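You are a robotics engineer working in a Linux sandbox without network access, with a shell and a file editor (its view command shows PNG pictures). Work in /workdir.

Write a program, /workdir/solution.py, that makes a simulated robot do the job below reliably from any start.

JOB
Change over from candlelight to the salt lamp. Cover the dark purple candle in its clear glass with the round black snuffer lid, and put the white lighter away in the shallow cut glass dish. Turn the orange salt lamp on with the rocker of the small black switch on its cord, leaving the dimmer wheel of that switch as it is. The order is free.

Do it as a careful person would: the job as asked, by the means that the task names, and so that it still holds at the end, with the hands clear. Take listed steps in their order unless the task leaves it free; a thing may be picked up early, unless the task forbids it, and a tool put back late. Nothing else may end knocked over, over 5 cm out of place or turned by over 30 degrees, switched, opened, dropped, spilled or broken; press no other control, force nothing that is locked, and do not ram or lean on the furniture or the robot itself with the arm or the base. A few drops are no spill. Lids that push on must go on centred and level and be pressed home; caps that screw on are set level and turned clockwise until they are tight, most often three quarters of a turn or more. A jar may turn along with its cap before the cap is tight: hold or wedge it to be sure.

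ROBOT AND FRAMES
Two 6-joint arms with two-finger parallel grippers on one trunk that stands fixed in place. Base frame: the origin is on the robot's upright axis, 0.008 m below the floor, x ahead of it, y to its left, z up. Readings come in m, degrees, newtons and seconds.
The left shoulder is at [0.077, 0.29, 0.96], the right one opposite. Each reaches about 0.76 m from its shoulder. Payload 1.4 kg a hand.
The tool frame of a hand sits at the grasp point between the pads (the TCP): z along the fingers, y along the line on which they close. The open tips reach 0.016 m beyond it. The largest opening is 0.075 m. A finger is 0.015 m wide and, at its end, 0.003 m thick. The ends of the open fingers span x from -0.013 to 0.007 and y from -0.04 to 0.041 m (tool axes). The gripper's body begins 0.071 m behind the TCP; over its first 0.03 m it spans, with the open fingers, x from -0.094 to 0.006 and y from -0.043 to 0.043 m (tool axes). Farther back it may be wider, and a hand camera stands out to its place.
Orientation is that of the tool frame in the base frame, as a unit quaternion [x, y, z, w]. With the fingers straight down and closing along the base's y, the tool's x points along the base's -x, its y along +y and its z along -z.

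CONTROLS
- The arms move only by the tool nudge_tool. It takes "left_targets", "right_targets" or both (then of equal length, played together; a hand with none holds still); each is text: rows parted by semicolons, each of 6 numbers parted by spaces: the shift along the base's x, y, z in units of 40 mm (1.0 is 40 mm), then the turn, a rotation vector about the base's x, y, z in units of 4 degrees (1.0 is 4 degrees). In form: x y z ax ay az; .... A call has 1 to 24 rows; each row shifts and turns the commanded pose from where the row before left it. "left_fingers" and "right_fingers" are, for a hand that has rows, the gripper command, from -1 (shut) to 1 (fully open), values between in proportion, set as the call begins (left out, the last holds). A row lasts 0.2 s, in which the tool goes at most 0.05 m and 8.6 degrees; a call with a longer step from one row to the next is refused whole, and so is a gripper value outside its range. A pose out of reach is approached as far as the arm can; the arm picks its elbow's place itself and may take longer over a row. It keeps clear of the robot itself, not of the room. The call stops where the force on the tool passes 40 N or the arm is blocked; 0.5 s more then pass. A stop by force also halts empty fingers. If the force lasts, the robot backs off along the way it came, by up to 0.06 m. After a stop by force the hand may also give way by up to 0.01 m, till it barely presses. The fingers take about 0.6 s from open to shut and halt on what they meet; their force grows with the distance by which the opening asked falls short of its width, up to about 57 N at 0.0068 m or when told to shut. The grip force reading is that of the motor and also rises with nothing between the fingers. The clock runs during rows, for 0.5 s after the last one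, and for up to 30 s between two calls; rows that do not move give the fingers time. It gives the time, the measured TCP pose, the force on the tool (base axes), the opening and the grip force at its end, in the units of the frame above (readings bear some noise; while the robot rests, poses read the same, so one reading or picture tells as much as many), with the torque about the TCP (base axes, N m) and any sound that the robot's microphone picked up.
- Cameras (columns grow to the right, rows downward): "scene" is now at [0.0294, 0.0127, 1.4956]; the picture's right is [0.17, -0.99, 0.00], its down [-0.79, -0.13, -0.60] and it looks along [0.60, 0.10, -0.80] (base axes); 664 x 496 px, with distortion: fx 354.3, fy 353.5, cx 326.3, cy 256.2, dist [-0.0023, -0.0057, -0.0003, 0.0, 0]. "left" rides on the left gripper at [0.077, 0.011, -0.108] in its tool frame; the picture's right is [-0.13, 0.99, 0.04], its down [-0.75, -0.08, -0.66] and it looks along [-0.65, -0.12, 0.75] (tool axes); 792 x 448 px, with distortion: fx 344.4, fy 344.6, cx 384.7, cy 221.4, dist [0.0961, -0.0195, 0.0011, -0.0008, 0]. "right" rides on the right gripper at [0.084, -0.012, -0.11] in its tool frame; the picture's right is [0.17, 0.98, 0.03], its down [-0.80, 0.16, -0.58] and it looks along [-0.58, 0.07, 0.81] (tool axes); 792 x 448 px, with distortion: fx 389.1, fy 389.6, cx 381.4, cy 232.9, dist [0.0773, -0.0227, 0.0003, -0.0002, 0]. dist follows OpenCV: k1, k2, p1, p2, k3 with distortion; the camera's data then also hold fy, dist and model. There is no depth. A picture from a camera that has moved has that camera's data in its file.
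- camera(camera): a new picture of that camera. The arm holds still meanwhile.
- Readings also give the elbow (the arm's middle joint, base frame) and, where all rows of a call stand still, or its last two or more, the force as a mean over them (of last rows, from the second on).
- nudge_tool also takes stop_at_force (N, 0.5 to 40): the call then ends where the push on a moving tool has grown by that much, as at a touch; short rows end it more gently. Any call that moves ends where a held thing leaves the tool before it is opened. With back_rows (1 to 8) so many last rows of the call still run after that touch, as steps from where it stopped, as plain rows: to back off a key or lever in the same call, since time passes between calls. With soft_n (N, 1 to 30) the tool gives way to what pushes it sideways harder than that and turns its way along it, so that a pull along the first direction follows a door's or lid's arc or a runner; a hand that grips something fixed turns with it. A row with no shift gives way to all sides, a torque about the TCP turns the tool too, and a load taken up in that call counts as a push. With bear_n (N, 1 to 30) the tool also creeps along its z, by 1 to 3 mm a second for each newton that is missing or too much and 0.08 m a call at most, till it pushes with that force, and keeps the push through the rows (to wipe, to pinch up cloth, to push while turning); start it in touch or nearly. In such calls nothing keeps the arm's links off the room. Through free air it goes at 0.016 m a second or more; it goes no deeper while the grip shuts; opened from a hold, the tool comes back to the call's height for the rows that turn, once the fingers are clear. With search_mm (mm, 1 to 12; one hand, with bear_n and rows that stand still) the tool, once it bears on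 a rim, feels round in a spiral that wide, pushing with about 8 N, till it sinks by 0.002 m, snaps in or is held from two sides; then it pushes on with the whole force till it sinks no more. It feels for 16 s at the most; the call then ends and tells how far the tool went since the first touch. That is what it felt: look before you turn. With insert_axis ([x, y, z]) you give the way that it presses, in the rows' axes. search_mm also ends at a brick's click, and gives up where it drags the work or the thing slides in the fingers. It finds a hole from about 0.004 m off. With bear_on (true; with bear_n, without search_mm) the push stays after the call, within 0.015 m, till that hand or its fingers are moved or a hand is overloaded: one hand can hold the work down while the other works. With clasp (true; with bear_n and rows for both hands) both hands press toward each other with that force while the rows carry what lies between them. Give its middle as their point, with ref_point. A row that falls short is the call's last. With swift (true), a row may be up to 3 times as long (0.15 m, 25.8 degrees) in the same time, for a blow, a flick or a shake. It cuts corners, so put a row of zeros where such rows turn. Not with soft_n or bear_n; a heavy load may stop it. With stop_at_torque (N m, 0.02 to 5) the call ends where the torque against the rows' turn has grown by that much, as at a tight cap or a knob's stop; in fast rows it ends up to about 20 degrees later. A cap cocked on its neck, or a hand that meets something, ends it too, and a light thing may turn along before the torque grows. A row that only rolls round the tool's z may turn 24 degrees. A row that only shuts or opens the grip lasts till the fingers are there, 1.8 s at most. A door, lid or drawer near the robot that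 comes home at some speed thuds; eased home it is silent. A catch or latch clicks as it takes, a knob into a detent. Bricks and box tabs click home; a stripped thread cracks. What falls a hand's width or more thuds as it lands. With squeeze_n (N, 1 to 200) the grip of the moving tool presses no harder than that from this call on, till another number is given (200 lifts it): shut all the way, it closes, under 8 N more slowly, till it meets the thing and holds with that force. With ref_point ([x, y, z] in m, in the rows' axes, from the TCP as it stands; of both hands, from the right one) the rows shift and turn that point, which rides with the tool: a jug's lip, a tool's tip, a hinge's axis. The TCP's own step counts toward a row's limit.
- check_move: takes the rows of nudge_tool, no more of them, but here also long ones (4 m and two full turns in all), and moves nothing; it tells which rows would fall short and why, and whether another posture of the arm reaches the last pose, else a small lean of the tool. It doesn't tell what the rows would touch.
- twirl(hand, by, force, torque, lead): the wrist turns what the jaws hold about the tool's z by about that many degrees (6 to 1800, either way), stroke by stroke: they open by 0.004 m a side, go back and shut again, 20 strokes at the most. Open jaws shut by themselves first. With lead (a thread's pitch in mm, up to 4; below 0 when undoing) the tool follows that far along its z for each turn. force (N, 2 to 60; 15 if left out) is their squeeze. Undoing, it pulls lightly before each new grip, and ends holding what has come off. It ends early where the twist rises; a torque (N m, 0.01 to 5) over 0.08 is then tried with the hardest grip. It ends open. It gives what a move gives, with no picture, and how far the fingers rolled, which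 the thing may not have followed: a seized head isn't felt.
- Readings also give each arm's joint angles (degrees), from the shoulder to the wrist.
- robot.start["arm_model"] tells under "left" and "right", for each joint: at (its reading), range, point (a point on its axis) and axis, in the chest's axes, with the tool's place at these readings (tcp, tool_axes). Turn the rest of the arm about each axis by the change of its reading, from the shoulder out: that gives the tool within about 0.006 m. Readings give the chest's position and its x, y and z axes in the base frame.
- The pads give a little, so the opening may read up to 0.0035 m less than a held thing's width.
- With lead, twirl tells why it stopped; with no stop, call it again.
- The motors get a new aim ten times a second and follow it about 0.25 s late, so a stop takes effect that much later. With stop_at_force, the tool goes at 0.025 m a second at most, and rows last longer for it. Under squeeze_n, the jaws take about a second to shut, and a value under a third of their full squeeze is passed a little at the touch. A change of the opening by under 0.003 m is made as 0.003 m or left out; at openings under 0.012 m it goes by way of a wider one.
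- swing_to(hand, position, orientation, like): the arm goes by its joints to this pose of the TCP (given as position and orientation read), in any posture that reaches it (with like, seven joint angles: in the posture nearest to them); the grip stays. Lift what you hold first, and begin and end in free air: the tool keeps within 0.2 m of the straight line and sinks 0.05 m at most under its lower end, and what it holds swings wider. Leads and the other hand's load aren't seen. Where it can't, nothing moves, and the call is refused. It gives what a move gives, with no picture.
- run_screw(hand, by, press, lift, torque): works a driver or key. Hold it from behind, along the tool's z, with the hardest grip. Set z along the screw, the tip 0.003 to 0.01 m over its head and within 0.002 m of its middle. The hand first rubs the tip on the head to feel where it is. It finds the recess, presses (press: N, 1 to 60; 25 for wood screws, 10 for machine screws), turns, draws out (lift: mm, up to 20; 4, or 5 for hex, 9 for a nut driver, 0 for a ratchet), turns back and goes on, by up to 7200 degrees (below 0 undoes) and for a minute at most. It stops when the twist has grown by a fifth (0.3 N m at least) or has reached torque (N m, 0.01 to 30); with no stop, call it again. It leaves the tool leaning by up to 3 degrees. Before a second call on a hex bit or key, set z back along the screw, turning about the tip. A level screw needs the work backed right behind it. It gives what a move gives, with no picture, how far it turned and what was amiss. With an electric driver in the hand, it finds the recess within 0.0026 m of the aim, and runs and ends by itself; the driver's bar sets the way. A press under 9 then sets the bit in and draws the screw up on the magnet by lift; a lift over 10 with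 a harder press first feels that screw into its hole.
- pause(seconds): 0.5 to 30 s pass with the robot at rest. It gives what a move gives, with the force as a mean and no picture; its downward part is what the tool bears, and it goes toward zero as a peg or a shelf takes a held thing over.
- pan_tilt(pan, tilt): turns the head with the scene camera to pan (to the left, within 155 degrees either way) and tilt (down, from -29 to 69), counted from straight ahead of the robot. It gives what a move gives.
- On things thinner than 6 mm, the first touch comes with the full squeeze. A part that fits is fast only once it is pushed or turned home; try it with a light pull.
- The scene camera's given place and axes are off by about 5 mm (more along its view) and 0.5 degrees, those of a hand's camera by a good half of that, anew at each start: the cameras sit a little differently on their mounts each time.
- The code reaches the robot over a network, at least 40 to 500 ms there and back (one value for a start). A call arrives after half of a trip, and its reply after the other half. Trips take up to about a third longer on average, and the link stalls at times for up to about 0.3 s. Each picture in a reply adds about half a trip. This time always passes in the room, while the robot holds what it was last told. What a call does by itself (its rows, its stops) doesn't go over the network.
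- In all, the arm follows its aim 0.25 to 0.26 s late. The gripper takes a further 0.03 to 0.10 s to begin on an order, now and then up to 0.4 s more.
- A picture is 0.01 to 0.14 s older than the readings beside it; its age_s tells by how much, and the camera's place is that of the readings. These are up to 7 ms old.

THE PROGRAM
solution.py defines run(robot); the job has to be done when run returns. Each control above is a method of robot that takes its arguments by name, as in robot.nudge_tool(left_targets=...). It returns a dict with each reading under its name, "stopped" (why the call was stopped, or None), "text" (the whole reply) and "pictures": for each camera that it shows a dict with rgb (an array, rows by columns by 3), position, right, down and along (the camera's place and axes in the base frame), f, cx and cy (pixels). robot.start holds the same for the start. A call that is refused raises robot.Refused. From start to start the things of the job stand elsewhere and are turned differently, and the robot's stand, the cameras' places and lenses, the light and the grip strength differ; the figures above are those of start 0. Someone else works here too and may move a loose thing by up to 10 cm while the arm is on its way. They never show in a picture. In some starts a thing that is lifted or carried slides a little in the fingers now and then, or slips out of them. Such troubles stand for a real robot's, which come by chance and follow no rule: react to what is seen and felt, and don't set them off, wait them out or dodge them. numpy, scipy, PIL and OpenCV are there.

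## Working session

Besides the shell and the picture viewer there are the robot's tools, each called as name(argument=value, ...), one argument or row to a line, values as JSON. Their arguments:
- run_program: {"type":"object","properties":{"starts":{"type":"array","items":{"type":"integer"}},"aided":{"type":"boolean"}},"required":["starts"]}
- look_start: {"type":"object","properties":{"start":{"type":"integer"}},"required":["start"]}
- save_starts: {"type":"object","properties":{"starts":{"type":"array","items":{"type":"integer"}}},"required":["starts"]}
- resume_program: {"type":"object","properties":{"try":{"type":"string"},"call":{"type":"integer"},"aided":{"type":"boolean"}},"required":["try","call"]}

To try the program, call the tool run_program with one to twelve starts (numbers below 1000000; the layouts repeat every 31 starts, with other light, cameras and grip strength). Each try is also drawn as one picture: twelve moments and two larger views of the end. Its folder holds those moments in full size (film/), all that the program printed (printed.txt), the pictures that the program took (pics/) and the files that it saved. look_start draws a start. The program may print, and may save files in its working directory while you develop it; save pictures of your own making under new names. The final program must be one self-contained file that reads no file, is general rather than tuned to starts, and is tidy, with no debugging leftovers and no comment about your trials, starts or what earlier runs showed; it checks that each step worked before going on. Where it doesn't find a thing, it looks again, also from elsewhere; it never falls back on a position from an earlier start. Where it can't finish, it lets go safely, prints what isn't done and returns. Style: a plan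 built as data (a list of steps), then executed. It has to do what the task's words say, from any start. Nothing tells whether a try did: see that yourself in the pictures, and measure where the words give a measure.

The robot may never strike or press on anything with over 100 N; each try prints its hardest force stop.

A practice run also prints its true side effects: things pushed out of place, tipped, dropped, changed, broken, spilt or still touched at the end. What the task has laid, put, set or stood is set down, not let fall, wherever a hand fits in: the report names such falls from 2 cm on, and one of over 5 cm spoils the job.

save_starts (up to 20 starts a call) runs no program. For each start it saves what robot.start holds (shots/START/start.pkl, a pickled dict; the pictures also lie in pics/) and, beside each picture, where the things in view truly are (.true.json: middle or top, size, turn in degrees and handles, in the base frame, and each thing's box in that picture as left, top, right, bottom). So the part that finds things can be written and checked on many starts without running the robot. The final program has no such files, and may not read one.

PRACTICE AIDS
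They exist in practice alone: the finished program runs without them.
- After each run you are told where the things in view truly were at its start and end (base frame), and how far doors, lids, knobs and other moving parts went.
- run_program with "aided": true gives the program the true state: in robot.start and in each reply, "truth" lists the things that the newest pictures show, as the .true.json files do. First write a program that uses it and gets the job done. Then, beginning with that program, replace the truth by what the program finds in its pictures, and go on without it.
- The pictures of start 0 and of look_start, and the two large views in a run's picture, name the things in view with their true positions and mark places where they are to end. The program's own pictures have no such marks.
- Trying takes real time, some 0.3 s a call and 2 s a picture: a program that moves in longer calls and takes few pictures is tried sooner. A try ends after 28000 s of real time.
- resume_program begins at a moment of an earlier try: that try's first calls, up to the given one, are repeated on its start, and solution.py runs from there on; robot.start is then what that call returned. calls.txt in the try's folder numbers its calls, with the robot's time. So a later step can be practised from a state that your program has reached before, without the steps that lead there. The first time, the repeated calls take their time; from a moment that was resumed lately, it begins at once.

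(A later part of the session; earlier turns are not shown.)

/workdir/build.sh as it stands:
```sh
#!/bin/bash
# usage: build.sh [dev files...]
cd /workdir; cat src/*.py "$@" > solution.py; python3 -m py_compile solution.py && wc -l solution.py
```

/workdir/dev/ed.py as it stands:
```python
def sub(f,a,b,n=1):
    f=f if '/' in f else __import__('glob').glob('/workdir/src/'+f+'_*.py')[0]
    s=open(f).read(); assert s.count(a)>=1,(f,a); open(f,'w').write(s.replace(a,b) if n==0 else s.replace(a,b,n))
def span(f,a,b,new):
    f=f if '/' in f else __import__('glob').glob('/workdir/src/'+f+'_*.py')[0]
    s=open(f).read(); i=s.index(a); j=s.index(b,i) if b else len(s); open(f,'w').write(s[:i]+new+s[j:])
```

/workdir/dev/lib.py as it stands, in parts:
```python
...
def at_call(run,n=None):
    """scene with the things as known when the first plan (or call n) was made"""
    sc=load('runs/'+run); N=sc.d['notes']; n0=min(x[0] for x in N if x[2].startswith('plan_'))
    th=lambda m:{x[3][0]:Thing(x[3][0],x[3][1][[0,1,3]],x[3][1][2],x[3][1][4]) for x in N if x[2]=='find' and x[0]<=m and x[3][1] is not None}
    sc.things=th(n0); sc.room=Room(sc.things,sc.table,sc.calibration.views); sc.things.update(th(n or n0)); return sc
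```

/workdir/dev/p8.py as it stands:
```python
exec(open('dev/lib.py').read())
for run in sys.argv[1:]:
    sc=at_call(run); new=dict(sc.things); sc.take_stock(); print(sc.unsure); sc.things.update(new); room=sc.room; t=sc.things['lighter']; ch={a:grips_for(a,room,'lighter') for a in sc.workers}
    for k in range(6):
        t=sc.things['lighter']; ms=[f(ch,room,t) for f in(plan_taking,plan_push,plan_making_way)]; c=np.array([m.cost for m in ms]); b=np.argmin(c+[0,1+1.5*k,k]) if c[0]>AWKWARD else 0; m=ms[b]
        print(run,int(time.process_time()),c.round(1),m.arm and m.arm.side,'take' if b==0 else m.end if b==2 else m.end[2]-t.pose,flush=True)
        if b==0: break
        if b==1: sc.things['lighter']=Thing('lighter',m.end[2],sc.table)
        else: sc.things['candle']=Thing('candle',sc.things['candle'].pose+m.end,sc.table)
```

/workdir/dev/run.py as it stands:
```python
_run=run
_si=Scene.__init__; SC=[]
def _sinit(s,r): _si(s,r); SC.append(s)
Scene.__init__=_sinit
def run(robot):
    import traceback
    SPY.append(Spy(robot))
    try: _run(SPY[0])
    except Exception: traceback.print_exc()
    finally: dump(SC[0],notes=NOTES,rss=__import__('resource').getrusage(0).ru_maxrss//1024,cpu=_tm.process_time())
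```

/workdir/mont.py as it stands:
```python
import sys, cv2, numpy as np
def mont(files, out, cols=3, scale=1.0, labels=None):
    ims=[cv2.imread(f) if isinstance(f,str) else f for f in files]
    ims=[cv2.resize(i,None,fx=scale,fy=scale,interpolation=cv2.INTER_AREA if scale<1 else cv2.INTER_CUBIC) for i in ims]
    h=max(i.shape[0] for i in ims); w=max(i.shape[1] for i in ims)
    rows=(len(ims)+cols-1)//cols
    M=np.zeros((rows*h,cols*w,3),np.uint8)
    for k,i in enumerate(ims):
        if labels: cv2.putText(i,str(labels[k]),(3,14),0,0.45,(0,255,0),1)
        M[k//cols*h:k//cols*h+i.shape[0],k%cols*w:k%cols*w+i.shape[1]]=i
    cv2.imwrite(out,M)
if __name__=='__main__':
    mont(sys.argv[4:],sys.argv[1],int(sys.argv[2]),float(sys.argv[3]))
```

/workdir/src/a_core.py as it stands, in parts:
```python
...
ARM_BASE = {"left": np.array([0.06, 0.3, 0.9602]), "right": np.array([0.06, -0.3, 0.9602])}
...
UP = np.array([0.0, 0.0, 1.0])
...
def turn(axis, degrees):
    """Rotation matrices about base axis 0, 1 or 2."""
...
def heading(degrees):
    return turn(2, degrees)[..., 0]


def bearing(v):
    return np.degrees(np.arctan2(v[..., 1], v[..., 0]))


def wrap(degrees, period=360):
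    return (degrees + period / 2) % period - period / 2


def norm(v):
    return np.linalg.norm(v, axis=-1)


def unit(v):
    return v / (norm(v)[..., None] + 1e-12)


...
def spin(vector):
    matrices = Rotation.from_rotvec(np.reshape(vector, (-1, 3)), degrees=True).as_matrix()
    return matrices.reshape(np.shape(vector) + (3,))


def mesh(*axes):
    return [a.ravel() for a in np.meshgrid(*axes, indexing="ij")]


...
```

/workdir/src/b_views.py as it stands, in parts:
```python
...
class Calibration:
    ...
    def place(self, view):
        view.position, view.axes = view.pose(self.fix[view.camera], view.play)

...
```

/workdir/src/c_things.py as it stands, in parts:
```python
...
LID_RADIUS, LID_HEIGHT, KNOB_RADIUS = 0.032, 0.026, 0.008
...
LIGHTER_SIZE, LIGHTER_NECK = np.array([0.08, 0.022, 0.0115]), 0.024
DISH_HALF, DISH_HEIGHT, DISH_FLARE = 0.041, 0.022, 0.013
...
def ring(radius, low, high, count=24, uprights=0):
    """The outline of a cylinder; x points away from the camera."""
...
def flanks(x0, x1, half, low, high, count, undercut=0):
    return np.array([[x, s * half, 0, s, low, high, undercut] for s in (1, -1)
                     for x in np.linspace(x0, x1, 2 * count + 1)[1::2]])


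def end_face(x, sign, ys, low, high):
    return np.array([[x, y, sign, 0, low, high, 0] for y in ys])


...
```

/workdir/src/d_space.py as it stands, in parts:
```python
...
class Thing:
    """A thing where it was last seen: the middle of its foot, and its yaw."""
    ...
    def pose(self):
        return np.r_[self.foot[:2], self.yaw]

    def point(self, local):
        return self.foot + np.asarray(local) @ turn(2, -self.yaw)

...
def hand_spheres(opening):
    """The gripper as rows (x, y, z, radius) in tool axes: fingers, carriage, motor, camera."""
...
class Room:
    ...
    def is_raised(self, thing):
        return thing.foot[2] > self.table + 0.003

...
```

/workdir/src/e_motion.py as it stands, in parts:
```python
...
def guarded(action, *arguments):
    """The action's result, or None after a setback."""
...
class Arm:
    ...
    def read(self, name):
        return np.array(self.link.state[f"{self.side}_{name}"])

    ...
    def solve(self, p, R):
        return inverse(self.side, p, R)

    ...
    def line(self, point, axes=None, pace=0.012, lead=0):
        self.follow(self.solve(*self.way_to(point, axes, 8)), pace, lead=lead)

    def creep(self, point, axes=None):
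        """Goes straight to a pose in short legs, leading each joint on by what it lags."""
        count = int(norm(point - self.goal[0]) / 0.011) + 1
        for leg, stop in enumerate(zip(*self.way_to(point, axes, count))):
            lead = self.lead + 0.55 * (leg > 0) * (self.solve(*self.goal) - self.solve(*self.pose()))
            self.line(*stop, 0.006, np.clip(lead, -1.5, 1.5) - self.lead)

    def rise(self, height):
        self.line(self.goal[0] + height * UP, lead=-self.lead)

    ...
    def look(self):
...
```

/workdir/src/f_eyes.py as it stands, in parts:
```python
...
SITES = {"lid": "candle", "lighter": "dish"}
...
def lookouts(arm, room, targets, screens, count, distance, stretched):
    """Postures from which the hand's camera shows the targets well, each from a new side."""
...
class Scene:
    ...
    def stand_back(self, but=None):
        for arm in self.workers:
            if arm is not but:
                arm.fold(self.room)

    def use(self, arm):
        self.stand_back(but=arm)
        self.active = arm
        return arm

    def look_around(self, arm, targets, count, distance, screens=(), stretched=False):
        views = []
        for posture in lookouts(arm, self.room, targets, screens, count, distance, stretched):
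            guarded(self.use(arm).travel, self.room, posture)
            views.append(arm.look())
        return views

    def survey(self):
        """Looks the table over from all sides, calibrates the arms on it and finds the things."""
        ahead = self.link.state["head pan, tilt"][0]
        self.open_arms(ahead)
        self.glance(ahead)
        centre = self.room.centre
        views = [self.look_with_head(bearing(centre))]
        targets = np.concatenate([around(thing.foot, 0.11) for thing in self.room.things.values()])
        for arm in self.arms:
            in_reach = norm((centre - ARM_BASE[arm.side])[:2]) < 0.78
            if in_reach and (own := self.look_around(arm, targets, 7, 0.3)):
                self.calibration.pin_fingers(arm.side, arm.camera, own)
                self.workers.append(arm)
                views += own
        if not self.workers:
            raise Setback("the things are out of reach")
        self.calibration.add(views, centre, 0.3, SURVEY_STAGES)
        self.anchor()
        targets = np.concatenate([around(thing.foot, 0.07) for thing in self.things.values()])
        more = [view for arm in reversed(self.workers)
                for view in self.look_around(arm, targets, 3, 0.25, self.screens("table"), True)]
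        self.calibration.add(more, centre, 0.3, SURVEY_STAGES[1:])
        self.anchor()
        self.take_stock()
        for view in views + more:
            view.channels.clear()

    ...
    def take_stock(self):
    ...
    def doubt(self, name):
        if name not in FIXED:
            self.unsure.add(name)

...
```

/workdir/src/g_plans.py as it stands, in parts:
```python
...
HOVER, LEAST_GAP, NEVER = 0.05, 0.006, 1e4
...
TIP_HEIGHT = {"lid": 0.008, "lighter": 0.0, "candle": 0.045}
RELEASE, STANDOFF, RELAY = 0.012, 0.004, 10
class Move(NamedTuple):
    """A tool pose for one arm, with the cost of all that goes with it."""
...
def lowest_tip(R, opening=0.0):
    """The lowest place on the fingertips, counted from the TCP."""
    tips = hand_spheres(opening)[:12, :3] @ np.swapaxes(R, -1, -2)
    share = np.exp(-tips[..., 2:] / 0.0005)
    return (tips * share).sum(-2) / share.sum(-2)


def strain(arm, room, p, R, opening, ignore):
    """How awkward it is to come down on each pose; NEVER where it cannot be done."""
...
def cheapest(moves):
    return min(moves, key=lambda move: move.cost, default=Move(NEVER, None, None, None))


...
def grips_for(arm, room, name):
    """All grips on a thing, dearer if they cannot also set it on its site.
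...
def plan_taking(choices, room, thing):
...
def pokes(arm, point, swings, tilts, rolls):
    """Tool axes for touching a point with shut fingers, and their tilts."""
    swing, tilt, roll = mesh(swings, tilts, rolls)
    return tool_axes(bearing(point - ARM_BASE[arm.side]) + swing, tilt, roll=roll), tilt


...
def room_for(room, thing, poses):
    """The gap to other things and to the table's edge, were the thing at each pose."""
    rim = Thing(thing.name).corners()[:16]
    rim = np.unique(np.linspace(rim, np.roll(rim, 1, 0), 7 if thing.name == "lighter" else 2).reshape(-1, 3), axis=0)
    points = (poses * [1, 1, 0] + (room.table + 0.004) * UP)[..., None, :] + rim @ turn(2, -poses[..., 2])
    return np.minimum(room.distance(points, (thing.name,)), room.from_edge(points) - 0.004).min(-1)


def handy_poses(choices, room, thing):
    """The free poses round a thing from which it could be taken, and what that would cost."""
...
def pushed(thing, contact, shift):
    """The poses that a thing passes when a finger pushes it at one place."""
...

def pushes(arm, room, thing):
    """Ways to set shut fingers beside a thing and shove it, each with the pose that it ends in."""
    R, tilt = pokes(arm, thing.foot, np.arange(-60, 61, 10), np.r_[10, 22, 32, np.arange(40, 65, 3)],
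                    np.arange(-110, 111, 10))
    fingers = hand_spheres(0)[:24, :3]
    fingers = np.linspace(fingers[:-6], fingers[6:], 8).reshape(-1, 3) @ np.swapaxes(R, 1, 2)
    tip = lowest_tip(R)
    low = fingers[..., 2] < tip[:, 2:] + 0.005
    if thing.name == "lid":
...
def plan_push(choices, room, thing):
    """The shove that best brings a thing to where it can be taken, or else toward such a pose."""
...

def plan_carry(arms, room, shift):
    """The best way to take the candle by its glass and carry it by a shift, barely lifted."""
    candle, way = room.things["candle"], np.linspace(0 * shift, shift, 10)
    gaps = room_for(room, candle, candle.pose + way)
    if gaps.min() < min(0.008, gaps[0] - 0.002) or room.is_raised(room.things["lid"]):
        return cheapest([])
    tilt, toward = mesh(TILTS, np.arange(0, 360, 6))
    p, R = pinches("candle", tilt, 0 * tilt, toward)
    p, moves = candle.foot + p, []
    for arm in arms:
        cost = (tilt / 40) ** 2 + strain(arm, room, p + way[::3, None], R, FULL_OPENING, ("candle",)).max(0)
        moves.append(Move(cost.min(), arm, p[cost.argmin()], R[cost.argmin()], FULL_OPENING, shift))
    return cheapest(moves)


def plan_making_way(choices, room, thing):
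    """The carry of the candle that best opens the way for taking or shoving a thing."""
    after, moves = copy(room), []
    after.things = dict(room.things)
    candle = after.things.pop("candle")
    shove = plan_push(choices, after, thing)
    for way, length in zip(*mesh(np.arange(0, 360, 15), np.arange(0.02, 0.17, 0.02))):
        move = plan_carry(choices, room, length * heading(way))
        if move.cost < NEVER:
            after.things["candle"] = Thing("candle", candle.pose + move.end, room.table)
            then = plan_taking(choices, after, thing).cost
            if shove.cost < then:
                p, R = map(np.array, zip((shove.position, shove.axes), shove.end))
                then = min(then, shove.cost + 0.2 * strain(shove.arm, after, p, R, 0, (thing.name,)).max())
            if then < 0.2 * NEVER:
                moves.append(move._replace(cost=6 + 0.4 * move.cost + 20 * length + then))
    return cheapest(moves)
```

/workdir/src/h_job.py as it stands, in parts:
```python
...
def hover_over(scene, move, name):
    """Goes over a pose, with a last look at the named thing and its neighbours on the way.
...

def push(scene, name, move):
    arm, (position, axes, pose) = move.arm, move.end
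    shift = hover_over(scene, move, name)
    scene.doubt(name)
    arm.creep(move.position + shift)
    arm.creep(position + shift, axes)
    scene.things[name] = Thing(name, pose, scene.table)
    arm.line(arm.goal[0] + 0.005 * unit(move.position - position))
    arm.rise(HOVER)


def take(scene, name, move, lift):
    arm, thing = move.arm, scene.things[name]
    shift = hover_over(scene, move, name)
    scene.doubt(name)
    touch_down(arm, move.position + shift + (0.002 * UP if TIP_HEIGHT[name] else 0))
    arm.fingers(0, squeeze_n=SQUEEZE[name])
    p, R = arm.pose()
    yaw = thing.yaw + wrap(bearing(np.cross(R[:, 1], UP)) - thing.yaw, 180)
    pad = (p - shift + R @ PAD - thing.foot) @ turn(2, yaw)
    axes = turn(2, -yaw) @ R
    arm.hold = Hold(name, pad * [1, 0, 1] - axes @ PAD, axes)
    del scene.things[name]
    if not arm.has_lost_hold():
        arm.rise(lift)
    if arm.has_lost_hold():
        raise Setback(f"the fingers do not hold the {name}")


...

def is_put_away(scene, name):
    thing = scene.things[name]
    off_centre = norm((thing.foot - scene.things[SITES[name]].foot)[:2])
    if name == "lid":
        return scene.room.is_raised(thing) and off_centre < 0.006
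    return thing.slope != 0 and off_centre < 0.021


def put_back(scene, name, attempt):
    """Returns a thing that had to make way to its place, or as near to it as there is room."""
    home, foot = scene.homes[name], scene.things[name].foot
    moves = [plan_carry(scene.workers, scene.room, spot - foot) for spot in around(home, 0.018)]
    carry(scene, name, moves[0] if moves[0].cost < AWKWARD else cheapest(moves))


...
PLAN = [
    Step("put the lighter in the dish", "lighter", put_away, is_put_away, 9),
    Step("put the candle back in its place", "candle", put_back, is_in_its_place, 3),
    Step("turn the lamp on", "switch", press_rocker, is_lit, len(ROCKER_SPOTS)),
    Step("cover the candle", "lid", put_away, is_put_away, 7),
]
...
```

```bash
cd /workdir && cat > dev/p11.py <<'E'
exec(open('dev/lib.py').read())
sc=at_call(sys.argv[1]); new=dict(sc.things); sc.take_stock(); print(sc.things['candle'].pose); sc.things.update(new); room=sc.room; t=sc.things['lighter']; ch={a:grips_for(a,room,'lighter') for a in sc.workers}
after=copy(room); after.things=dict(room.things); candle=after.things.pop('candle'); print(candle.pose,room_for(room,candle,candle.pose[None]))
shove=plan_push(ch,after,t); print(shove.cost,shove.end[2]-t.pose,shove.arm.solve(shove.position,shove.axes).round())
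p, R = map(np.array, zip((shove.position, shove.axes), shove.end))
for way in range(0,360,15):
    row=[]
    for l in np.arange(.02,.17,.02):
        m=plan_carry(ch,room,l*heading(way)); g=room_for(room,candle,candle.pose+np.linspace(0,1,10)[:,None]*l*heading(way)).min()
        after.things['candle']=Thing('candle',candle.pose+l*heading(way),room.table)
        row.append('%3d/%2d/%2d'%(g*1000,min(m.cost,99),min(99,strain(shove.arm,after,p,R,0,('lighter',)).max())))
    print(way,' '.join(row))
E
python3 dev/p11.py 035_start181
```

```text
[ 0.6259 -0.126   0.    ]
[ 0.6818 -0.1138  0.    ] [0.0399]
16.304610759280166 [-0.018   0.0386 13.1599] [ 18.  83.  38.   1.  11. -67.]
0  23/ 1/99   9/ 2/99   3/99/99  -9/99/99 -20/99/99 -26/99/ 1 -27/99/ 1 -27/99/ 1
15  20/ 1/99   4/99/99  -7/99/99  -7/99/99  -7/99/99  -7/99/ 4  -7/99/ 1  -7/99/ 1
30  19/ 1/99   0/99/99  -7/99/99  -7/99/99  -7/99/99  -7/99/ 4  -7/99/ 1  -7/99/ 1
45  20/ 1/99   1/99/99  -7/99/99  -7/99/99  -7/99/99  -7/99/99  -7/99/ 3  -7/99/ 1
60  22/ 1/99   5/99/99  -7/99/99  -7/99/99  -7/99/99  -7/99/99  -7/99/ 4  -7/99/ 1
75  26/ 1/99  12/ 1/99  -1/99/99  -7/99/99  -7/99/99  -7/99/99  -7/99/ 2  -7/99/ 1
90  30/ 1/99  20/ 1/99  11/ 1/99   1/99/99  -1/99/99  -7/99/99 -18/99/ 4 -18/99/ 1
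105  35/ 1/99  30/ 1/99  26/ 1/99   9/ 1/99  -7/99/99 -18/99/99 -18/99/99 -18/99/99
120  39/ 1/99  39/ 1/99  24/ 1/99   6/99/99  -8/99/99 -18/99/99 -18/99/99 -18/99/99
135  39/ 1/99  39/ 1/99  29/ 1/99  14/ 1/99   4/99/99   4/99/99   4/99/99  -4/99/ 2
150  39/ 1/99  39/ 1/99  39/ 1/99  32/ 1/99  30/ 1/99  16/ 1/99  -2/99/ 3  -4/99/ 1
165  39/ 1/99  39/ 1/99  34/ 1/99  23/ 1/99  13/ 1/99   2/99/99  -7/99/ 2 -18/99/ 1
180  39/ 1/99  36/ 1/99  22/ 1/99   7/99/99  -6/99/ 4 -21/99/ 2 -35/99/ 1 -50/99/ 1
195  39/ 1/99  30/ 1/99  13/ 1/99  -4/99/99 -22/99/ 4 -39/99/ 1 -57/99/ 1 -74/99/ 1
210  39/ 1/99  27/ 1/99   7/99/99 -11/99/99 -31/99/ 2 -50/99/ 1 -70/99/ 1 -89/99/ 1
225  39/ 1/99  26/ 1/99   6/99/99 -13/99/99 -33/99/99 -53/99/ 1 -73/99/ 1 -93/99/ 1
240  39/ 1/99  27/ 1/99   8/ 1/99 -10/99/99 -29/99/99 -48/99/99 -67/99/ 2 -87/99/ 1
255  39/ 1/99  32/ 1/99  15/ 1/99  -1/99/99 -18/99/99 -35/99/99 -52/99/99 -69/99/ 2
270  39/ 1/99  38/ 1/99  25/ 1/99  11/ 1/99  -2/99/99 -16/99/99 -29/99/99 -43/99/ 3
285  39/ 1/99  33/ 1/99  18/ 1/99   1/99/99  -6/99/99  -9/99/99 -11/99/99 -10/99/ 1
300  39/ 1/99  25/ 1/99  12/ 1/99   0/99/99 -11/99/99  -9/99/ 3  -9/99/ 1  -9/99/ 1
315  37/ 1/99  19/ 1/99   1/99/99 -13/99/ 3 -27/99/ 1 -36/99/ 1 -38/99/ 1 -38/99/ 1
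330  32/ 1/99  16/ 1/99  -3/99/99 -23/99/ 4 -43/99/ 1 -55/99/ 1 -53/99/ 1 -53/99/ 1
345  27/ 1/99  16/ 1/99  -2/99/99 -21/99/99 -38/99/ 1 -54/99/ 1 -56/99/ 1 -56/99/ 1
```

```bash
cd /workdir && python3 - <<'E'
exec(open('/workdir/dev/ed.py').read())
span('g','def pushes(arm, room, thing):','def plan_carry(','''class Stroke(NamedTuple):
    """Where a push ends for the tool and for the thing, and the place and shift that make it."""
    position: np.ndarray
    axes: np.ndarray
    pose: np.ndarray
    place: np.ndarray
    shift: np.ndarray


def push_places(thing):
    """Rows of a thing's outline at which it can be pushed, each with the shifts to try."""
    if thing.name == "lid":
        rim = ring(KNOB_RADIUS, 0, 0, 12)
    else:
        end, half, _ = LIGHTER_SIZE / 2
        rim = np.r_[flanks(-end, end, half, 0, 0, 5), end_face(-end, -1, [0], 0, 0), end_face(end, 1, [0], 0, 0)]
    veer, length = mesh(np.arange(-30, 31, 15), [0.015, 0.03, 0.045, 0.06])
    return [(place, length[:, None] * heading(thing.yaw + bearing(-place[2:4]) + veer)) for place in rim]


def pushes(arm, room, thing, place, shifts):
    """The best way, if any, to set shut fingers beside a place and shove it by each shift."""
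    R, tilt = pokes(arm, thing.foot, np.arange(-60, 61, 10), np.r_[10, 22, 32, np.arange(40, 65, 3)],
                    np.arange(-110, 111, 10))
    contact, inward = np.r_[place[:2], 0], heading(thing.yaw + bearing(-place[2:4]))
    outward = unit((thing.foot - ARM_BASE[arm.side]) * [1, 1, 0])
    fingers, tip = hand_spheres(0)[:24, :3], lowest_tip(R)
    fingers = np.linspace(fingers[:-6], fingers[6:], 8).reshape(-1, 3) @ np.swapaxes(R, 1, 2)
    low = fingers[..., 2] < tip[:, 2:] + 0.005
    front = fingers[np.arange(len(R)), np.where(low, fingers @ inward, -1).argmax(1)]
    p = thing.point(contact) - STANDOFF * inward - np.c_[front[:, :2], tip[:, 2]]
    p[:, 2] += TIP_HEIGHT[thing.name] + 0.003
    first = (tilt / 50) ** 2 + strain(arm, room, p, R, 0, (thing.name,))
    best = np.argsort(first)[:min(60, (first < NEVER).sum())]
    for shift in shifts if len(best) else []:
        poses = pushed(thing, contact, shift)
        gaps = room_for(room, thing, poses)
        glances_off = unit(shift) @ turn(2, poses[-1, 2] - thing.yaw) @ inward < 0.77
        if glances_off or gaps.min() < min(0.007, gaps[0] - 0.002):
            continue
        # The fingers may swing about the wrist on the way, so that the hand keeps its place.
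        swings = spin(np.outer([0, 0.5, 1], np.cross(outward, UP)) * 330 * (shift @ outward))
        axes = swings[:, None] @ R[best]
        ends = p[best] + tip[best] + STANDOFF * inward + shift - lowest_tip(axes)
        cost = np.maximum(first[best], strain(arm, room, ends, axes, 0, (thing.name,)) + 1)
        swing, k = np.unravel_index(cost.argmin(), cost.shape)
        if cost.min() < NEVER:
            yield Move(3 + 0.4 * cost.min(), arm, p[best[k]], R[best[k]], 0,
                       Stroke(ends[swing, k], axes[swing, k], poses[-1], place, shift))


def plan_push(choices, room, thing):
    """The shove that best brings a thing to where it can be taken, or else toward such a pose."""
    goals, worth = handy_poses(choices, room, thing)
    moves = [move for arm in choices for place, shifts in push_places(thing)
             for move in pushes(arm, room, thing, place, shifts)]
    hope = np.zeros(len(moves))
    for k, move in enumerate(moves):
        miss = goals - move.end.pose
        left = np.hypot(norm(miss[:, :2]), 0.0005 * wrap(miss[:, 2], 180) * (thing.name != "lid"))
        hope[k] = np.min(worth + 200 * left, initial=NEVER)
    rest = hope + RELAY
    for k in np.argsort(hope + [move.cost for move in moves])[:60]:
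        taking = plan_taking(choices, room, Thing(thing.name, moves[k].end.pose, room.table))
        rest[k] = min(rest[k], 0.7 * taking.cost + 0.3 * hope[k])
    return cheapest(move._replace(cost=move.cost + more) for move, more in zip(moves, rest))


''')
span('g','''                p, R = map(np.array, zip((shove.position''','''            if then < 0.2 * NEVER''','''                again = cheapest(pushes(shove.arm, after, thing, shove.end.place, [shove.end.shift]))
                then = min(then, shove.cost + 0.3 * again.cost)
''')
span('h','def push(scene, name, move):','def take(','''def push(scene, name, move):
    arm, stroke = move.arm, move.end
    shift = hover_over(scene, move, name)
    scene.doubt(name)
    arm.creep(move.position + shift)
    arm.creep(stroke.position + shift, stroke.axes)
    scene.things[name] = Thing(name, stroke.pose, scene.table)
    arm.line(arm.goal[0] - 0.005 * unit(stroke.shift))
    arm.rise(HOVER)


''')
E
python3 dev/p8.py 035_start181 033_start150; ls runs | tail -32 | while read r; do echo -n "$r:L$(( ${r##*start} % 31 )) "; done
```

```text
{'candle'}
035_start181 23 [10001.     34.2    25.6] right [ 0.0155 -0.058   0.    ]
035_start181 34 [10001.     17.5    24.8] right [-0.018   0.0386 13.1599]
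035_start181 45 [11.4 12.6 18.3] left take
{'candle'}
033_start150 66 [10000.9    21.1    24.6] right [-0.0117  0.0262  7.9912]
033_start150 78 [14.7 28.8 21.3] left take
029_start24:L24 029_start9:L9 030_start15:L15 030_start18:L18 030_start24:L24 031_start126:L2 031_start130:L6 031_start136:L12 031_start138:L14 031_start140:L16 032_start129:L5 032_start132:L8 032_start140:L16 032_start144:L20 032_start150:L26 033_start140:L16 033_start150:L26 033_start154:L30 033_start158:L3 033_start166:L11 034_start166:L11 035_start166:L11 035_start168:L13 035_start176:L21 035_start177:L22 035_start181:L26 036_start166:L11 036_start187:L1 036_start205:L19 036_start213:L27 036_start215:L29 x009_start42:L11 
```

```bash
cd /workdir && cat > dev/latest.py <<'E'
import glob
d={}
for r in sorted(glob.glob('runs/0[2-9]*_start*/log.pkl')):
    r=r.split('/')[1]; d[int(r.split('start')[1])%31]=r
import sys
if len(sys.argv)>1: print([l for l in range(31) if l not in d])
else: print(' '.join(d[l] for l in sorted(d)))
E
python3 dev/latest.py x; sed -i 's/ print(sc.unsure);//' dev/p8.py; export OMP_NUM_THREADS=1; python3 dev/latest.py | tr ' ' '\n' | timeout 560 xargs -P2 -n1 python3 dev/p8.py 2>&1 | sed 's/  */ /g' | cut -c1-110
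```

```text
[10, 23, 28]
Traceback (most recent call last):
 File "/workdir/dev/p8.py", line 3, in <module>
 sc=at_call(run); new=dict(sc.things); sc.take_stock(); sc.things.update(new); room=sc.room; t=sc.things['ligh
 File "<string>", line 71, in at_call
ValueError: min() iterable argument is empty
031_start126 27 [ 8.2 8.5 15.1] left take
036_start187 36 [5.9 5.9 7.7] right take
033_start158 30 [ 9.5 12. 13.4] left take
027_start4 27 [10000.6 13.8 13.5] right [ 0.0052 -0.0193 0. ]
027_start4 44 [10000.6 11.5 13.5] right [ -0.045 0.0222 -36.8255]
032_start129 23 [10. 10.6 16.2] left take
027_start4 66 [5.9 7.6 9.3] right take
031_start130 28 [ 7.7 10.4 13.6] right take
032_start132 30 [2.6 5. 9.4] left take
Traceback (most recent call last):
 File "/workdir/dev/p8.py", line 3, in <module>
 sc=at_call(run); new=dict(sc.things); sc.take_stock(); sc.things.update(new); room=sc.room; t=sc.things['ligh
 File "<string>", line 71, in at_call
ValueError: min() iterable argument is empty
027_start7 58 [0.1 3.7 7. ] left take
036_start166 44 [1.2 4.4 7.3] left take
031_start136 35 [3.6 6.5 9.6] right take
031_start138 30 [12. 10.1 12.8] left [-0.0242 0.0162 8.6449]
035_start168 42 [2.2 5.3 8.7] right take
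031_start138 49 [ 6.5 8. 11.9] left take
030_start15 34 [10000.5 16.1 14.1] right [-0.02 0.0346 0. ]
033_start140 27 [10.2 7.6 15.1] right take
Traceback (most recent call last):
 File "/workdir/dev/p8.py", line 3, in <module>
 sc=at_call(run); new=dict(sc.things); sc.take_stock(); sc.things.update(new); room=sc.room; t=sc.things['ligh
 File "<string>", line 71, in at_call
ValueError: min() iterable argument is empty
030_start15 57 [10.4 10.1 13.4] right take
030_start18 20 [10001. 14.5 14.5] right [-0.0283 0.0283 0. ]
030_start18 33 [ 7.5 8.4 14. ] right take
036_start205 34 [3.3 6.1 9.4] right take
032_start144 50 [3. 4.2 8. ] right take
035_start176 38 [15.7 8.6 11.8] right [-0.0227 0.002 38.3025]
035_start177 25 [10000.3 25.5 16.8] right [-0.0155 -0.058 0. ]
035_start176 66 [4.2 7.6 9.9] left take
035_start177 42 [10.1 9.7 15.8] left take
Traceback (most recent call last):
 File "/workdir/dev/p8.py", line 3, in <module>
 sc=at_call(run); new=dict(sc.things); sc.take_stock(); sc.things.update(new); room=sc.room; t=sc.things['ligh
 File "<string>", line 71, in at_call
ValueError: min() iterable argument is empty
030_start24 22 [10001.8 32.7 13.5] right [ 0.04 -0.0693 0. ]
030_start24 35 [ 5.5 8.8 12.4] right take
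035_start181 21 [10001. 34.2 25.6] right [ 0.0155 -0.058 0. ]
035_start181 30 [10001. 17.5 24.8] right [-0.018 0.0386 13.1599]
035_start181 40 [11.4 12.6 18.3] left take
036_start213 50 [1. 4.2 6.8] left take
036_start215 44 [4.9 4. 7. ] left take
033_start154 17 [10000.5 26.5 18.1] right [ 0.0707 -0.0707 0. ]
033_start154 27 [10000.5 16.8 16.5] right [-0.0173 0.01 0. ]
033_start154 36 [10000.5 27. 16.5] right [ 0.0141 -0.0141 0. ]
033_start154 45 [19.1 16.5 16.5] right take
```

```bash
cd /workdir && cat src/b_views.py
```

```text
# ---------------------------------------------------------------------------
# Pictures, and the calibration of arms and cameras from them.
# ---------------------------------------------------------------------------

# Outline of a finger as its hand's camera sees it (tool axes, y from the pad).
FINGER_EDGE = np.array([[-0.043, 0, -0.04], [-0.0124, 0, 0.0092], [0.0012, 0, 0.016],
                        [0.0055, 0, 0.016], [0.0055, 0.0032, 0.016],
                        [0.004, 0.0086, -0.0082], [0.004, 0.0239, -0.045]])
FINGER_ROOT = np.array([[0.005, 0.028, -0.052], [0.005, 0.028, -0.095], [-0.06, 0, -0.07]])
CARRIAGE = np.array([[0.006, y, z] for y, z in
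                     [(-0.065, -0.06), (0.065, -0.06), (0.065, -0.1), (-0.065, -0.1)]])

HAND_SPREAD = np.r_[1.5, 1, 1, 3.5, 2, 3, [0.02] * 3, 0.3, 1.5, 1.5, 0.002, 0.002, 0.004, [0.3] * 3]
SCENE_SPREAD = np.r_[[0] * 12, 0.003, 0.003, 0.006, [0.5] * 3]
PLAY_SPREAD = np.array([0.15, 0.05, 0.05, 0.1, 0.1, 0.1])
NUDGE = 1e-3
# Straight ahead of its base, with the fingers down, an arm reads its fingertips' place best.
WELL_READ = np.array([[x, 0, z] for x in (0.2, 0.42) for z in (-0.15, 0)])


def blur(image, sigma):
    return cv2.GaussianBlur(image.astype(np.float32), (0, 0), sigma)


def disc(radius):
    size = 2 * int(round(radius)) + 1
    return cv2.getStructuringElement(cv2.MORPH_ELLIPSE, (size, size))


def sample(image, pixels):
    """Bilinear values of an image at any array of pixel places; zero outside."""
    flat = pixels.reshape(-1, 2).astype(np.float32)
    table = np.resize(flat, (len(flat) // 512 + 1, 512, 2))
    values = cv2.remap(image, table, None, cv2.INTER_LINEAR)
    return values.reshape((-1,) + image.shape[2:])[:len(flat)].reshape(
        pixels.shape[:-1] + image.shape[2:])


class Lens:
    def __init__(self, picture):
        self.focal = np.array([picture["f"], picture.get("fy", picture["f"])])
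        self.middle = np.array([picture["cx"], picture["cy"]])
        self.dist = picture.get("dist", np.zeros(5))
        self.shape = picture["rgb"].shape[:2]

    def pixels(self, local):
        depth = np.maximum(local[..., 2], 1e-3)
        x, y = local[..., 0] / depth, local[..., 1] / depth
        k1, k2, p1, p2, _ = self.dist
        r2 = np.minimum(x * x + y * y, 2.5)
        xy = np.clip(x * y, -1, 1)
        gain = 1 + r2 * (k1 + k2 * r2)
        u = x * gain + 2 * p1 * xy + p2 * (r2 + 2 * np.minimum(x * x, 2.5))
        v = y * gain + 2 * p2 * xy + p1 * (r2 + 2 * np.minimum(y * y, 2.5))
        return np.clip(np.stack([u, v], -1) * self.focal + self.middle, -5000, 5000)


class HandCamera(Lens):
    def __init__(self, start, side):
        picture = start["pictures"][side]
        super().__init__(picture)
        tool = Rotation.from_quat(start[side + "_orientation"]).as_matrix()
        self.place = (np.array(picture["position"]) - start[side + "_position"]) @ tool
        self.axes = tool.T @ np.array([picture[k] for k in ("right", "down", "along")]).T

    def unmasked(self, opening, load=()):
        """The part of the picture that neither the gripper nor its load hides."""
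        finger = np.r_[FINGER_EDGE, FINGER_ROOT] + [0, opening / 2, 0]
        outlines = [self.pixels((part - self.place) @ self.axes).astype(np.int32)
                    for part in (finger, finger * [1, -1, 1], CARRIAGE)]
        if len(load):
            outlines.append(cv2.convexHull(
                self.pixels((load - self.place) @ self.axes).astype(np.int32)))
        mask = np.ones(self.shape, np.uint8)
        for outline in outlines:
            cv2.fillPoly(mask, [outline], 0)
        return cv2.erode(mask, disc(6)).astype(np.float32)

    def align(self, views):
        """Corrects the camera's place by where the open fingers show; returns the shift."""
        mean = blur(np.mean([v.rgb.max(2) / v.rgb.mean() for v in views], 0), 1.2)
        points, normals = [], []
        for sign in (1, -1):
            edge = (FINGER_EDGE + [0, FULL_OPENING / 2, 0]) * [1, sign, 1]
            edge = (edge - self.place) @ self.axes
            for a, b, count in zip(edge, edge[1:], (10, 4, 1, 4, 8, 10)):
                along = unit(self.pixels(b) - self.pixels(a))
                points += [a + (b - a) * (k + 0.5) / count for k in range(count)]
                normals += [sign * 1.5 * np.array([along[1], -along[0]])] * count
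        shift = np.zeros(3)
        for span, count in ((0.013, 27), (0.0015, 13)):
            shifts = shift + np.stack(mesh(*[np.linspace(-span, span, count)] * 3), -1)
            at = self.pixels(np.array(points) - shifts[:, None])
            shift = shifts[(sample(mean, at + normals) - sample(mean, at - normals)).sum(1).argmax()]
        self.place = self.place + self.axes @ shift
        return shift


class View(Lens):
    """One picture with the best estimate of where it was taken from."""

    def __init__(self, camera, picture, joints=None, slack=0):
        super().__init__(picture)
        self.camera, self.joints, self.slack = camera, joints, slack
        self.rgb = np.asarray(picture["rgb"])
        self.given = (np.array(picture["position"]),
                      np.array([picture[k] for k in ("right", "down", "along")]).T)
        self.position, self.axes = self.given
        self.play, self.channels = np.zeros(6), {}
        self.free = np.ones(self.shape, np.float32)
        self.light = blur(self.rgb @ np.float32([0.4, 0.45, 0.15]), 0.6)

    def pose(self, fix, play):
        """The camera's place and axes under one or many corrections."""
        position, axes = self.given
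        position, axes = position + fix[..., MOUNT_SHIFT] @ axes.T, axes @ spin(fix[..., MOUNT_TURN])
        if self.joints is None:
            return position, axes
        read_p, read_R = forward(self.camera, self.joints)
        p, R = forward(self.camera, true_joints(self.camera, self.joints, fix) + self.slack + play)
        return p + rotate(R @ read_R.T, position - read_p), R @ read_R.T @ axes

    def project(self, points):
        return self.pixels((points - self.position) @ self.axes)

    def sees(self, points):
        return sample(self.free, self.project(points)) > 0.99

    def outline(self, points):
        return cv2.convexHull(self.project(points).astype(np.int32))

    def past(self, screens):
        """The same view without what these sets of corner points hide."""
        view = copy(self)
        view.free = self.free.copy()
        for corners in screens:
            if ((corners - self.position) @ self.axes)[:, 2].min() > 0.01:
                cv2.fillConvexPoly(view.free, self.outline(corners), 0)
        return view


class Grid:
    """A square raster lying level; rows run along y and columns along x."""

    def __init__(self, centre, half, cell):
        self.cell, self.size = cell, 2 * int(half / cell) + 1
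        self.corner = np.array(centre[:2]) - cell * (self.size // 2)
        steps = np.arange(self.size) * cell
        self.xy = (np.stack(np.meshgrid(steps, steps), -1) + self.corner).astype(np.float32)

    def at(self, z):
        return np.dstack([self.xy, np.full(self.xy.shape[:2], z, np.float32)])

    def index(self, points):
        return (points[..., :2] - self.corner) / self.cell

    def point(self, index, z):
        xy = self.corner + np.asarray(index) * self.cell
        return np.concatenate([xy, np.full(xy.shape[:-1] + (1,), z)], -1)


def texture_from_above(view, grid, z, scale):
    """The picture laid onto the table, reduced to its local contrast, and where it counts."""
    points = grid.at(z)
    at = view.project(points)
    valid = (sample(view.free, at) > 0.99) & (unit(points - view.position)[..., 2] < -0.45)
    light = np.log(sample(view.light, at) + 10) * valid
    fine = blur(light, 1) / (blur(valid, 1) + 1e-6)
    coarse = blur(light, scale) / (blur(valid, scale) + 1e-6)
    return np.tanh((fine - coarse) / 0.15) * valid, valid


def peak_offset(before, top, after):
    return 0.5 * (before - after) / min(before - 2 * top + after, -1e-6)


def match_views(views, pairs, grid, z, patch, search):
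    """Places on the table that two views share: (view, view, ray in the first, in the second)."""
    size, flats, usable, corners = 2 * patch + 1, {}, {}, {}
    for i in {i for pair in pairs for i in pair}:
        flat, valid = texture_from_above(views[i], grid, z, patch / 2.5)
        usable[i] = cv2.boxFilter(valid.astype(np.float32), -1, (size, size),
                                  borderType=cv2.BORDER_CONSTANT) > 0.9
        found = cv2.goodFeaturesToTrack(flat, 400, 0.003, patch, blockSize=patch,
                                        mask=usable[i].astype(np.uint8))
        corners[i] = [] if found is None else found[:, 0].astype(int)
        flats[i] = np.pad(flat, patch + search)
    matches = []
    for i, j in pairs:
        for x, y in corners[i]:
            if not usable[j][y, x]:
                continue
            template = flats[i][y + search:y + search + size, x + search:x + search + size]
            window = flats[j][y:y + 2 * search + size, x:x + 2 * search + size]
            fit = cv2.matchTemplate(window, template, cv2.TM_CCOEFF_NORMED)
            _, best, _, (u, v) = cv2.minMaxLoc(fit)
            if best > 0.65 and 0 < u < 2 * search and 0 < v < 2 * search:
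                there = (x + u - search + peak_offset(*fit[v, u - 1:u + 2]),
                         y + v - search + peak_offset(*fit[v - 1:v + 2, u]))
                matches.append((i, j, *[(grid.point(at, z) - w.position) @ w.axes
                                        for w, at in ((views[i], (x, y)), (views[j], there))]))
    return matches


class Calibration:
    """Finds the table's height and the errors of arms and cameras that make the pictures agree."""

    def __init__(self, table):
        self.table = table
        self.fix = {camera: np.zeros(len(HAND_SPREAD)) for camera in SIDES + ("scene",)}
        self.tips, self.views, self.matches, self.ties = {}, [], [], []

    def place(self, view):
        view.position, view.axes = view.pose(self.fix[view.camera], view.play)

    def pin_fingers(self, side, camera, views):
        """Notes where the point between the fingertips lies in the camera's axes."""
        given = ([0, 0, TIP] - camera.place) @ camera.axes
        self.fix[side][MOUNT_SHIFT] = shift = camera.align(views)
        self.tips[side] = given, given - shift

    def add(self, views, centre, half, stages):
        """Takes in new views; a stage is (cell, patch, search, tolerance)."""
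        first, kept = len(self.views), self.matches
        self.views += views
        for view in views:
            self.place(view)
        pairs = [(j, i) for j in range(first, len(self.views)) for i in range(j)]
        for cell, patch, search, tolerance in stages:
            grid = Grid(centre, half, cell)
            self.matches = kept + match_views(self.views, pairs, grid, self.table, patch, search)
            if len(self.matches) > len(kept):
                self.adjust(tolerance)

    def tie(self, landmarks):
        """Takes in places that surely lie on the table, each as {view's number: ray toward it}."""
        self.ties = [(i, j, rays[i], rays[j]) for rays in landmarks for i, j in combinations(rays, 2)]
        self.adjust(SURVEY_STAGES[-1][-1])

    def expectations(self, side, fix):
        """How far an arm's corrections are from what is known of its fingertips, in spreads."""
        given, seen = self.tips[side]
        miss = rotate(spin(-fix[:, MOUNT_TURN]), given - fix[:, MOUNT_SHIFT]) - seen
        places = ARM_BASE[side] + WELL_READ
        truly = forward(side, true_joints(side, inverse(side, places, FINGERS_DOWN), fix[:, None]))[0]
        return np.c_[miss / [0.0001, 0.0001, 0.0003], (truly - places).reshape(len(fix), -1) / 0.002]

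    def adjust(self, tolerance):
        """Robust Gauss-Newton steps; the unknowns are counted in their expected spreads."""
        views, cameras = self.views, list(self.fix)
        level = len(cameras) * len(HAND_SPREAD)
        fixes = dict(zip(cameras, np.arange(level).reshape(len(cameras), -1)))
        one, two, ray_one, ray_two = map(np.array, zip(*self.matches, *self.ties))
        spread = np.r_[HAND_SPREAD, HAND_SPREAD, SCENE_SPREAD, 0.05, np.tile(PLAY_SPREAD, len(views))]
        now = np.concatenate([self.fix[c] for c in cameras] + [[0]] + [v.play for v in views])
        x = np.divide(now, spread, out=np.zeros(len(now)), where=spread > 0)
        owned = np.array([np.r_[fixes[v.camera], level + 1 + 6 * k + np.arange(6)]
                          for k, v in enumerate(views)])
        rough = np.array([v.camera == "scene" for v in views])
        noise = tolerance + 0.001 * (rough[one] | rough[two])
        # A match off the table's plane misses along the parallax, but still tells across it.
        trust = np.repeat([[0.01 if self.ties else 0.1, 0.1], [0.2, 0.2]],
                          [len(self.matches), len(self.ties)], 0)

        def nudged(columns):
            """The present values of some unknowns, then the same with each changed a little."""
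            return (x[columns] + NUDGE * np.eye(len(columns) + 1, len(columns), -1)) * spread[columns]

        def pose_and_rates(view, columns):
            position, axes = view.pose(*np.hsplit(nudged(columns), [-6]))
            turned = (axes[1:] @ np.linalg.inv(axes[0]))[:, [2, 0, 1], [1, 2, 0]]
            return position[0], axes[0], np.c_[position[1:] - position[0], turned].T / NUDGE

        def landing(index, rays, poses):
            """Where rays meet the table, their slopes, and the place's derivatives."""
            position, axes, rates = (np.array(part)[index] for part in zip(*poses))
            d = rotate(axes, rays)
            slope, drop = d[:, :2] / d[:, 2:], self.table + x[level] * spread[level] - position[:, 2:]
            onto = np.concatenate([np.broadcast_to(np.eye(2), (len(d), 2, 2)), -slope[..., None]], 2)
            lever = np.cross((d * drop / d[:, 2:])[:, None], onto)
            jacobian = np.zeros((len(d), 2, len(x)), np.float32)
            np.put_along_axis(jacobian, owned[index, None], np.concatenate([onto, lever], 2) @ rates, 2)
            jacobian[:, :, level] = slope * spread[level]
            return position[:, :2] + slope * drop, slope, jacobian

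        for width in (6, 4, 3, 2, 1.5, 1, 1, 1):
            poses = [pose_and_rates(*entry) for entry in zip(views, owned)]
            a, b = landing(one, ray_one, poses), landing(two, ray_two, poses)
            along = unit(a[1] - b[1])
            frame = np.stack([along, along[:, ::-1] * [1, -1]], 1) / noise[:, None, None]
            miss, jacobian = rotate(frame, a[0] - b[0]), frame.astype(np.float32) @ (a[2] - b[2])
            weight = trust / (1 + (np.c_[norm(miss), miss[:, 1]] / width) ** 2) ** 2
            jacobian = jacobian.reshape(-1, len(x))
            weighted = jacobian.T * weight.ravel()
            curvature, gradient = weighted @ jacobian + np.eye(len(x)), weighted @ miss.ravel() + x
            for side in self.tips:
                misses = self.expectations(side, nudged(fixes[side]))
                rates = (misses[1:] - misses[0]) / NUDGE
                curvature[np.ix_(fixes[side], fixes[side])] += rates @ rates.T
                gradient[fixes[side]] += rates @ misses[0]
            x = x - np.linalg.solve(curvature, gradient)
        values = x * spread
        self.table += values[level]
        self.fix = {camera: values[columns] for camera, columns in fixes.items()}
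        for view, columns in zip(views, owned):
            view.play = values[columns[-6:]]
            self.place(view)


SURVEY_STAGES = [(0.003, 14, 28, 0.008), (0.003, 12, 14, 0.004), (0.002, 10, 10, 0.002),
                 (0.001, 12, 6, 0.0008)]
```

```bash
cd /workdir && python3 - <<'E'
exec(open('/workdir/dev/ed.py').read())
span('h','def is_put_away(scene, name):','def put_back(','''def lies_on_site(scene, name, tolerance):
    thing, site = scene.things[name], scene.things[SITES[name]]
    return scene.room.is_raised(thing) and norm((thing.foot - site.foot)[:2]) < tolerance


def covers_candle(scene, name):
    return lies_on_site(scene, name, 0.005)


def is_in_dish(scene, name):
    """Whether one end is down inside the dish, rather than both on its rim."""
    lighter, dish = scene.things[name], scene.things["dish"]
    ends = lighter.point(np.stack(mesh([1, -1], [1, -1], [0]), 1) * LIGHTER_SIZE / 2)
    reach = abs((ends - dish.foot) @ turn(2, dish.yaw))[:, :2].reshape(2, -1).max(1)
    return lies_on_site(scene, name, 0.021) and (lighter.slope != 0 or reach.min() < DISH_HALF - 0.01)


''')
sub('h','"lighter", put_away, is_put_away','"lighter", put_away, is_in_dish')
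sub('h','"lid", put_away, is_put_away','"lid", put_away, covers_candle')
span('f','    def use(self, arm):','    def survey(','''    def use(self, arm):
        self.active = arm
        self.stand_back(but=arm)
        return arm

    def look_around(self, arm, targets, count, distance, screens=(), stretched=False):
        views = []
        for posture in lookouts(arm, self.room, targets, screens, count, distance, stretched):
            guarded(self.use, arm)
            guarded(arm.travel, self.room, posture)
            views.append(arm.look())
        return views

''')
E
./build.sh dev/logger.py dev/run.py; python3 -c "
for l in (26,10,23,28,4): print(l,[l+31*k for k in (6,7)])"
```

```text
2035 solution.py
26 [212, 243]
10 [196, 227]
23 [209, 240]
28 [214, 245]
4 [190, 221]
```

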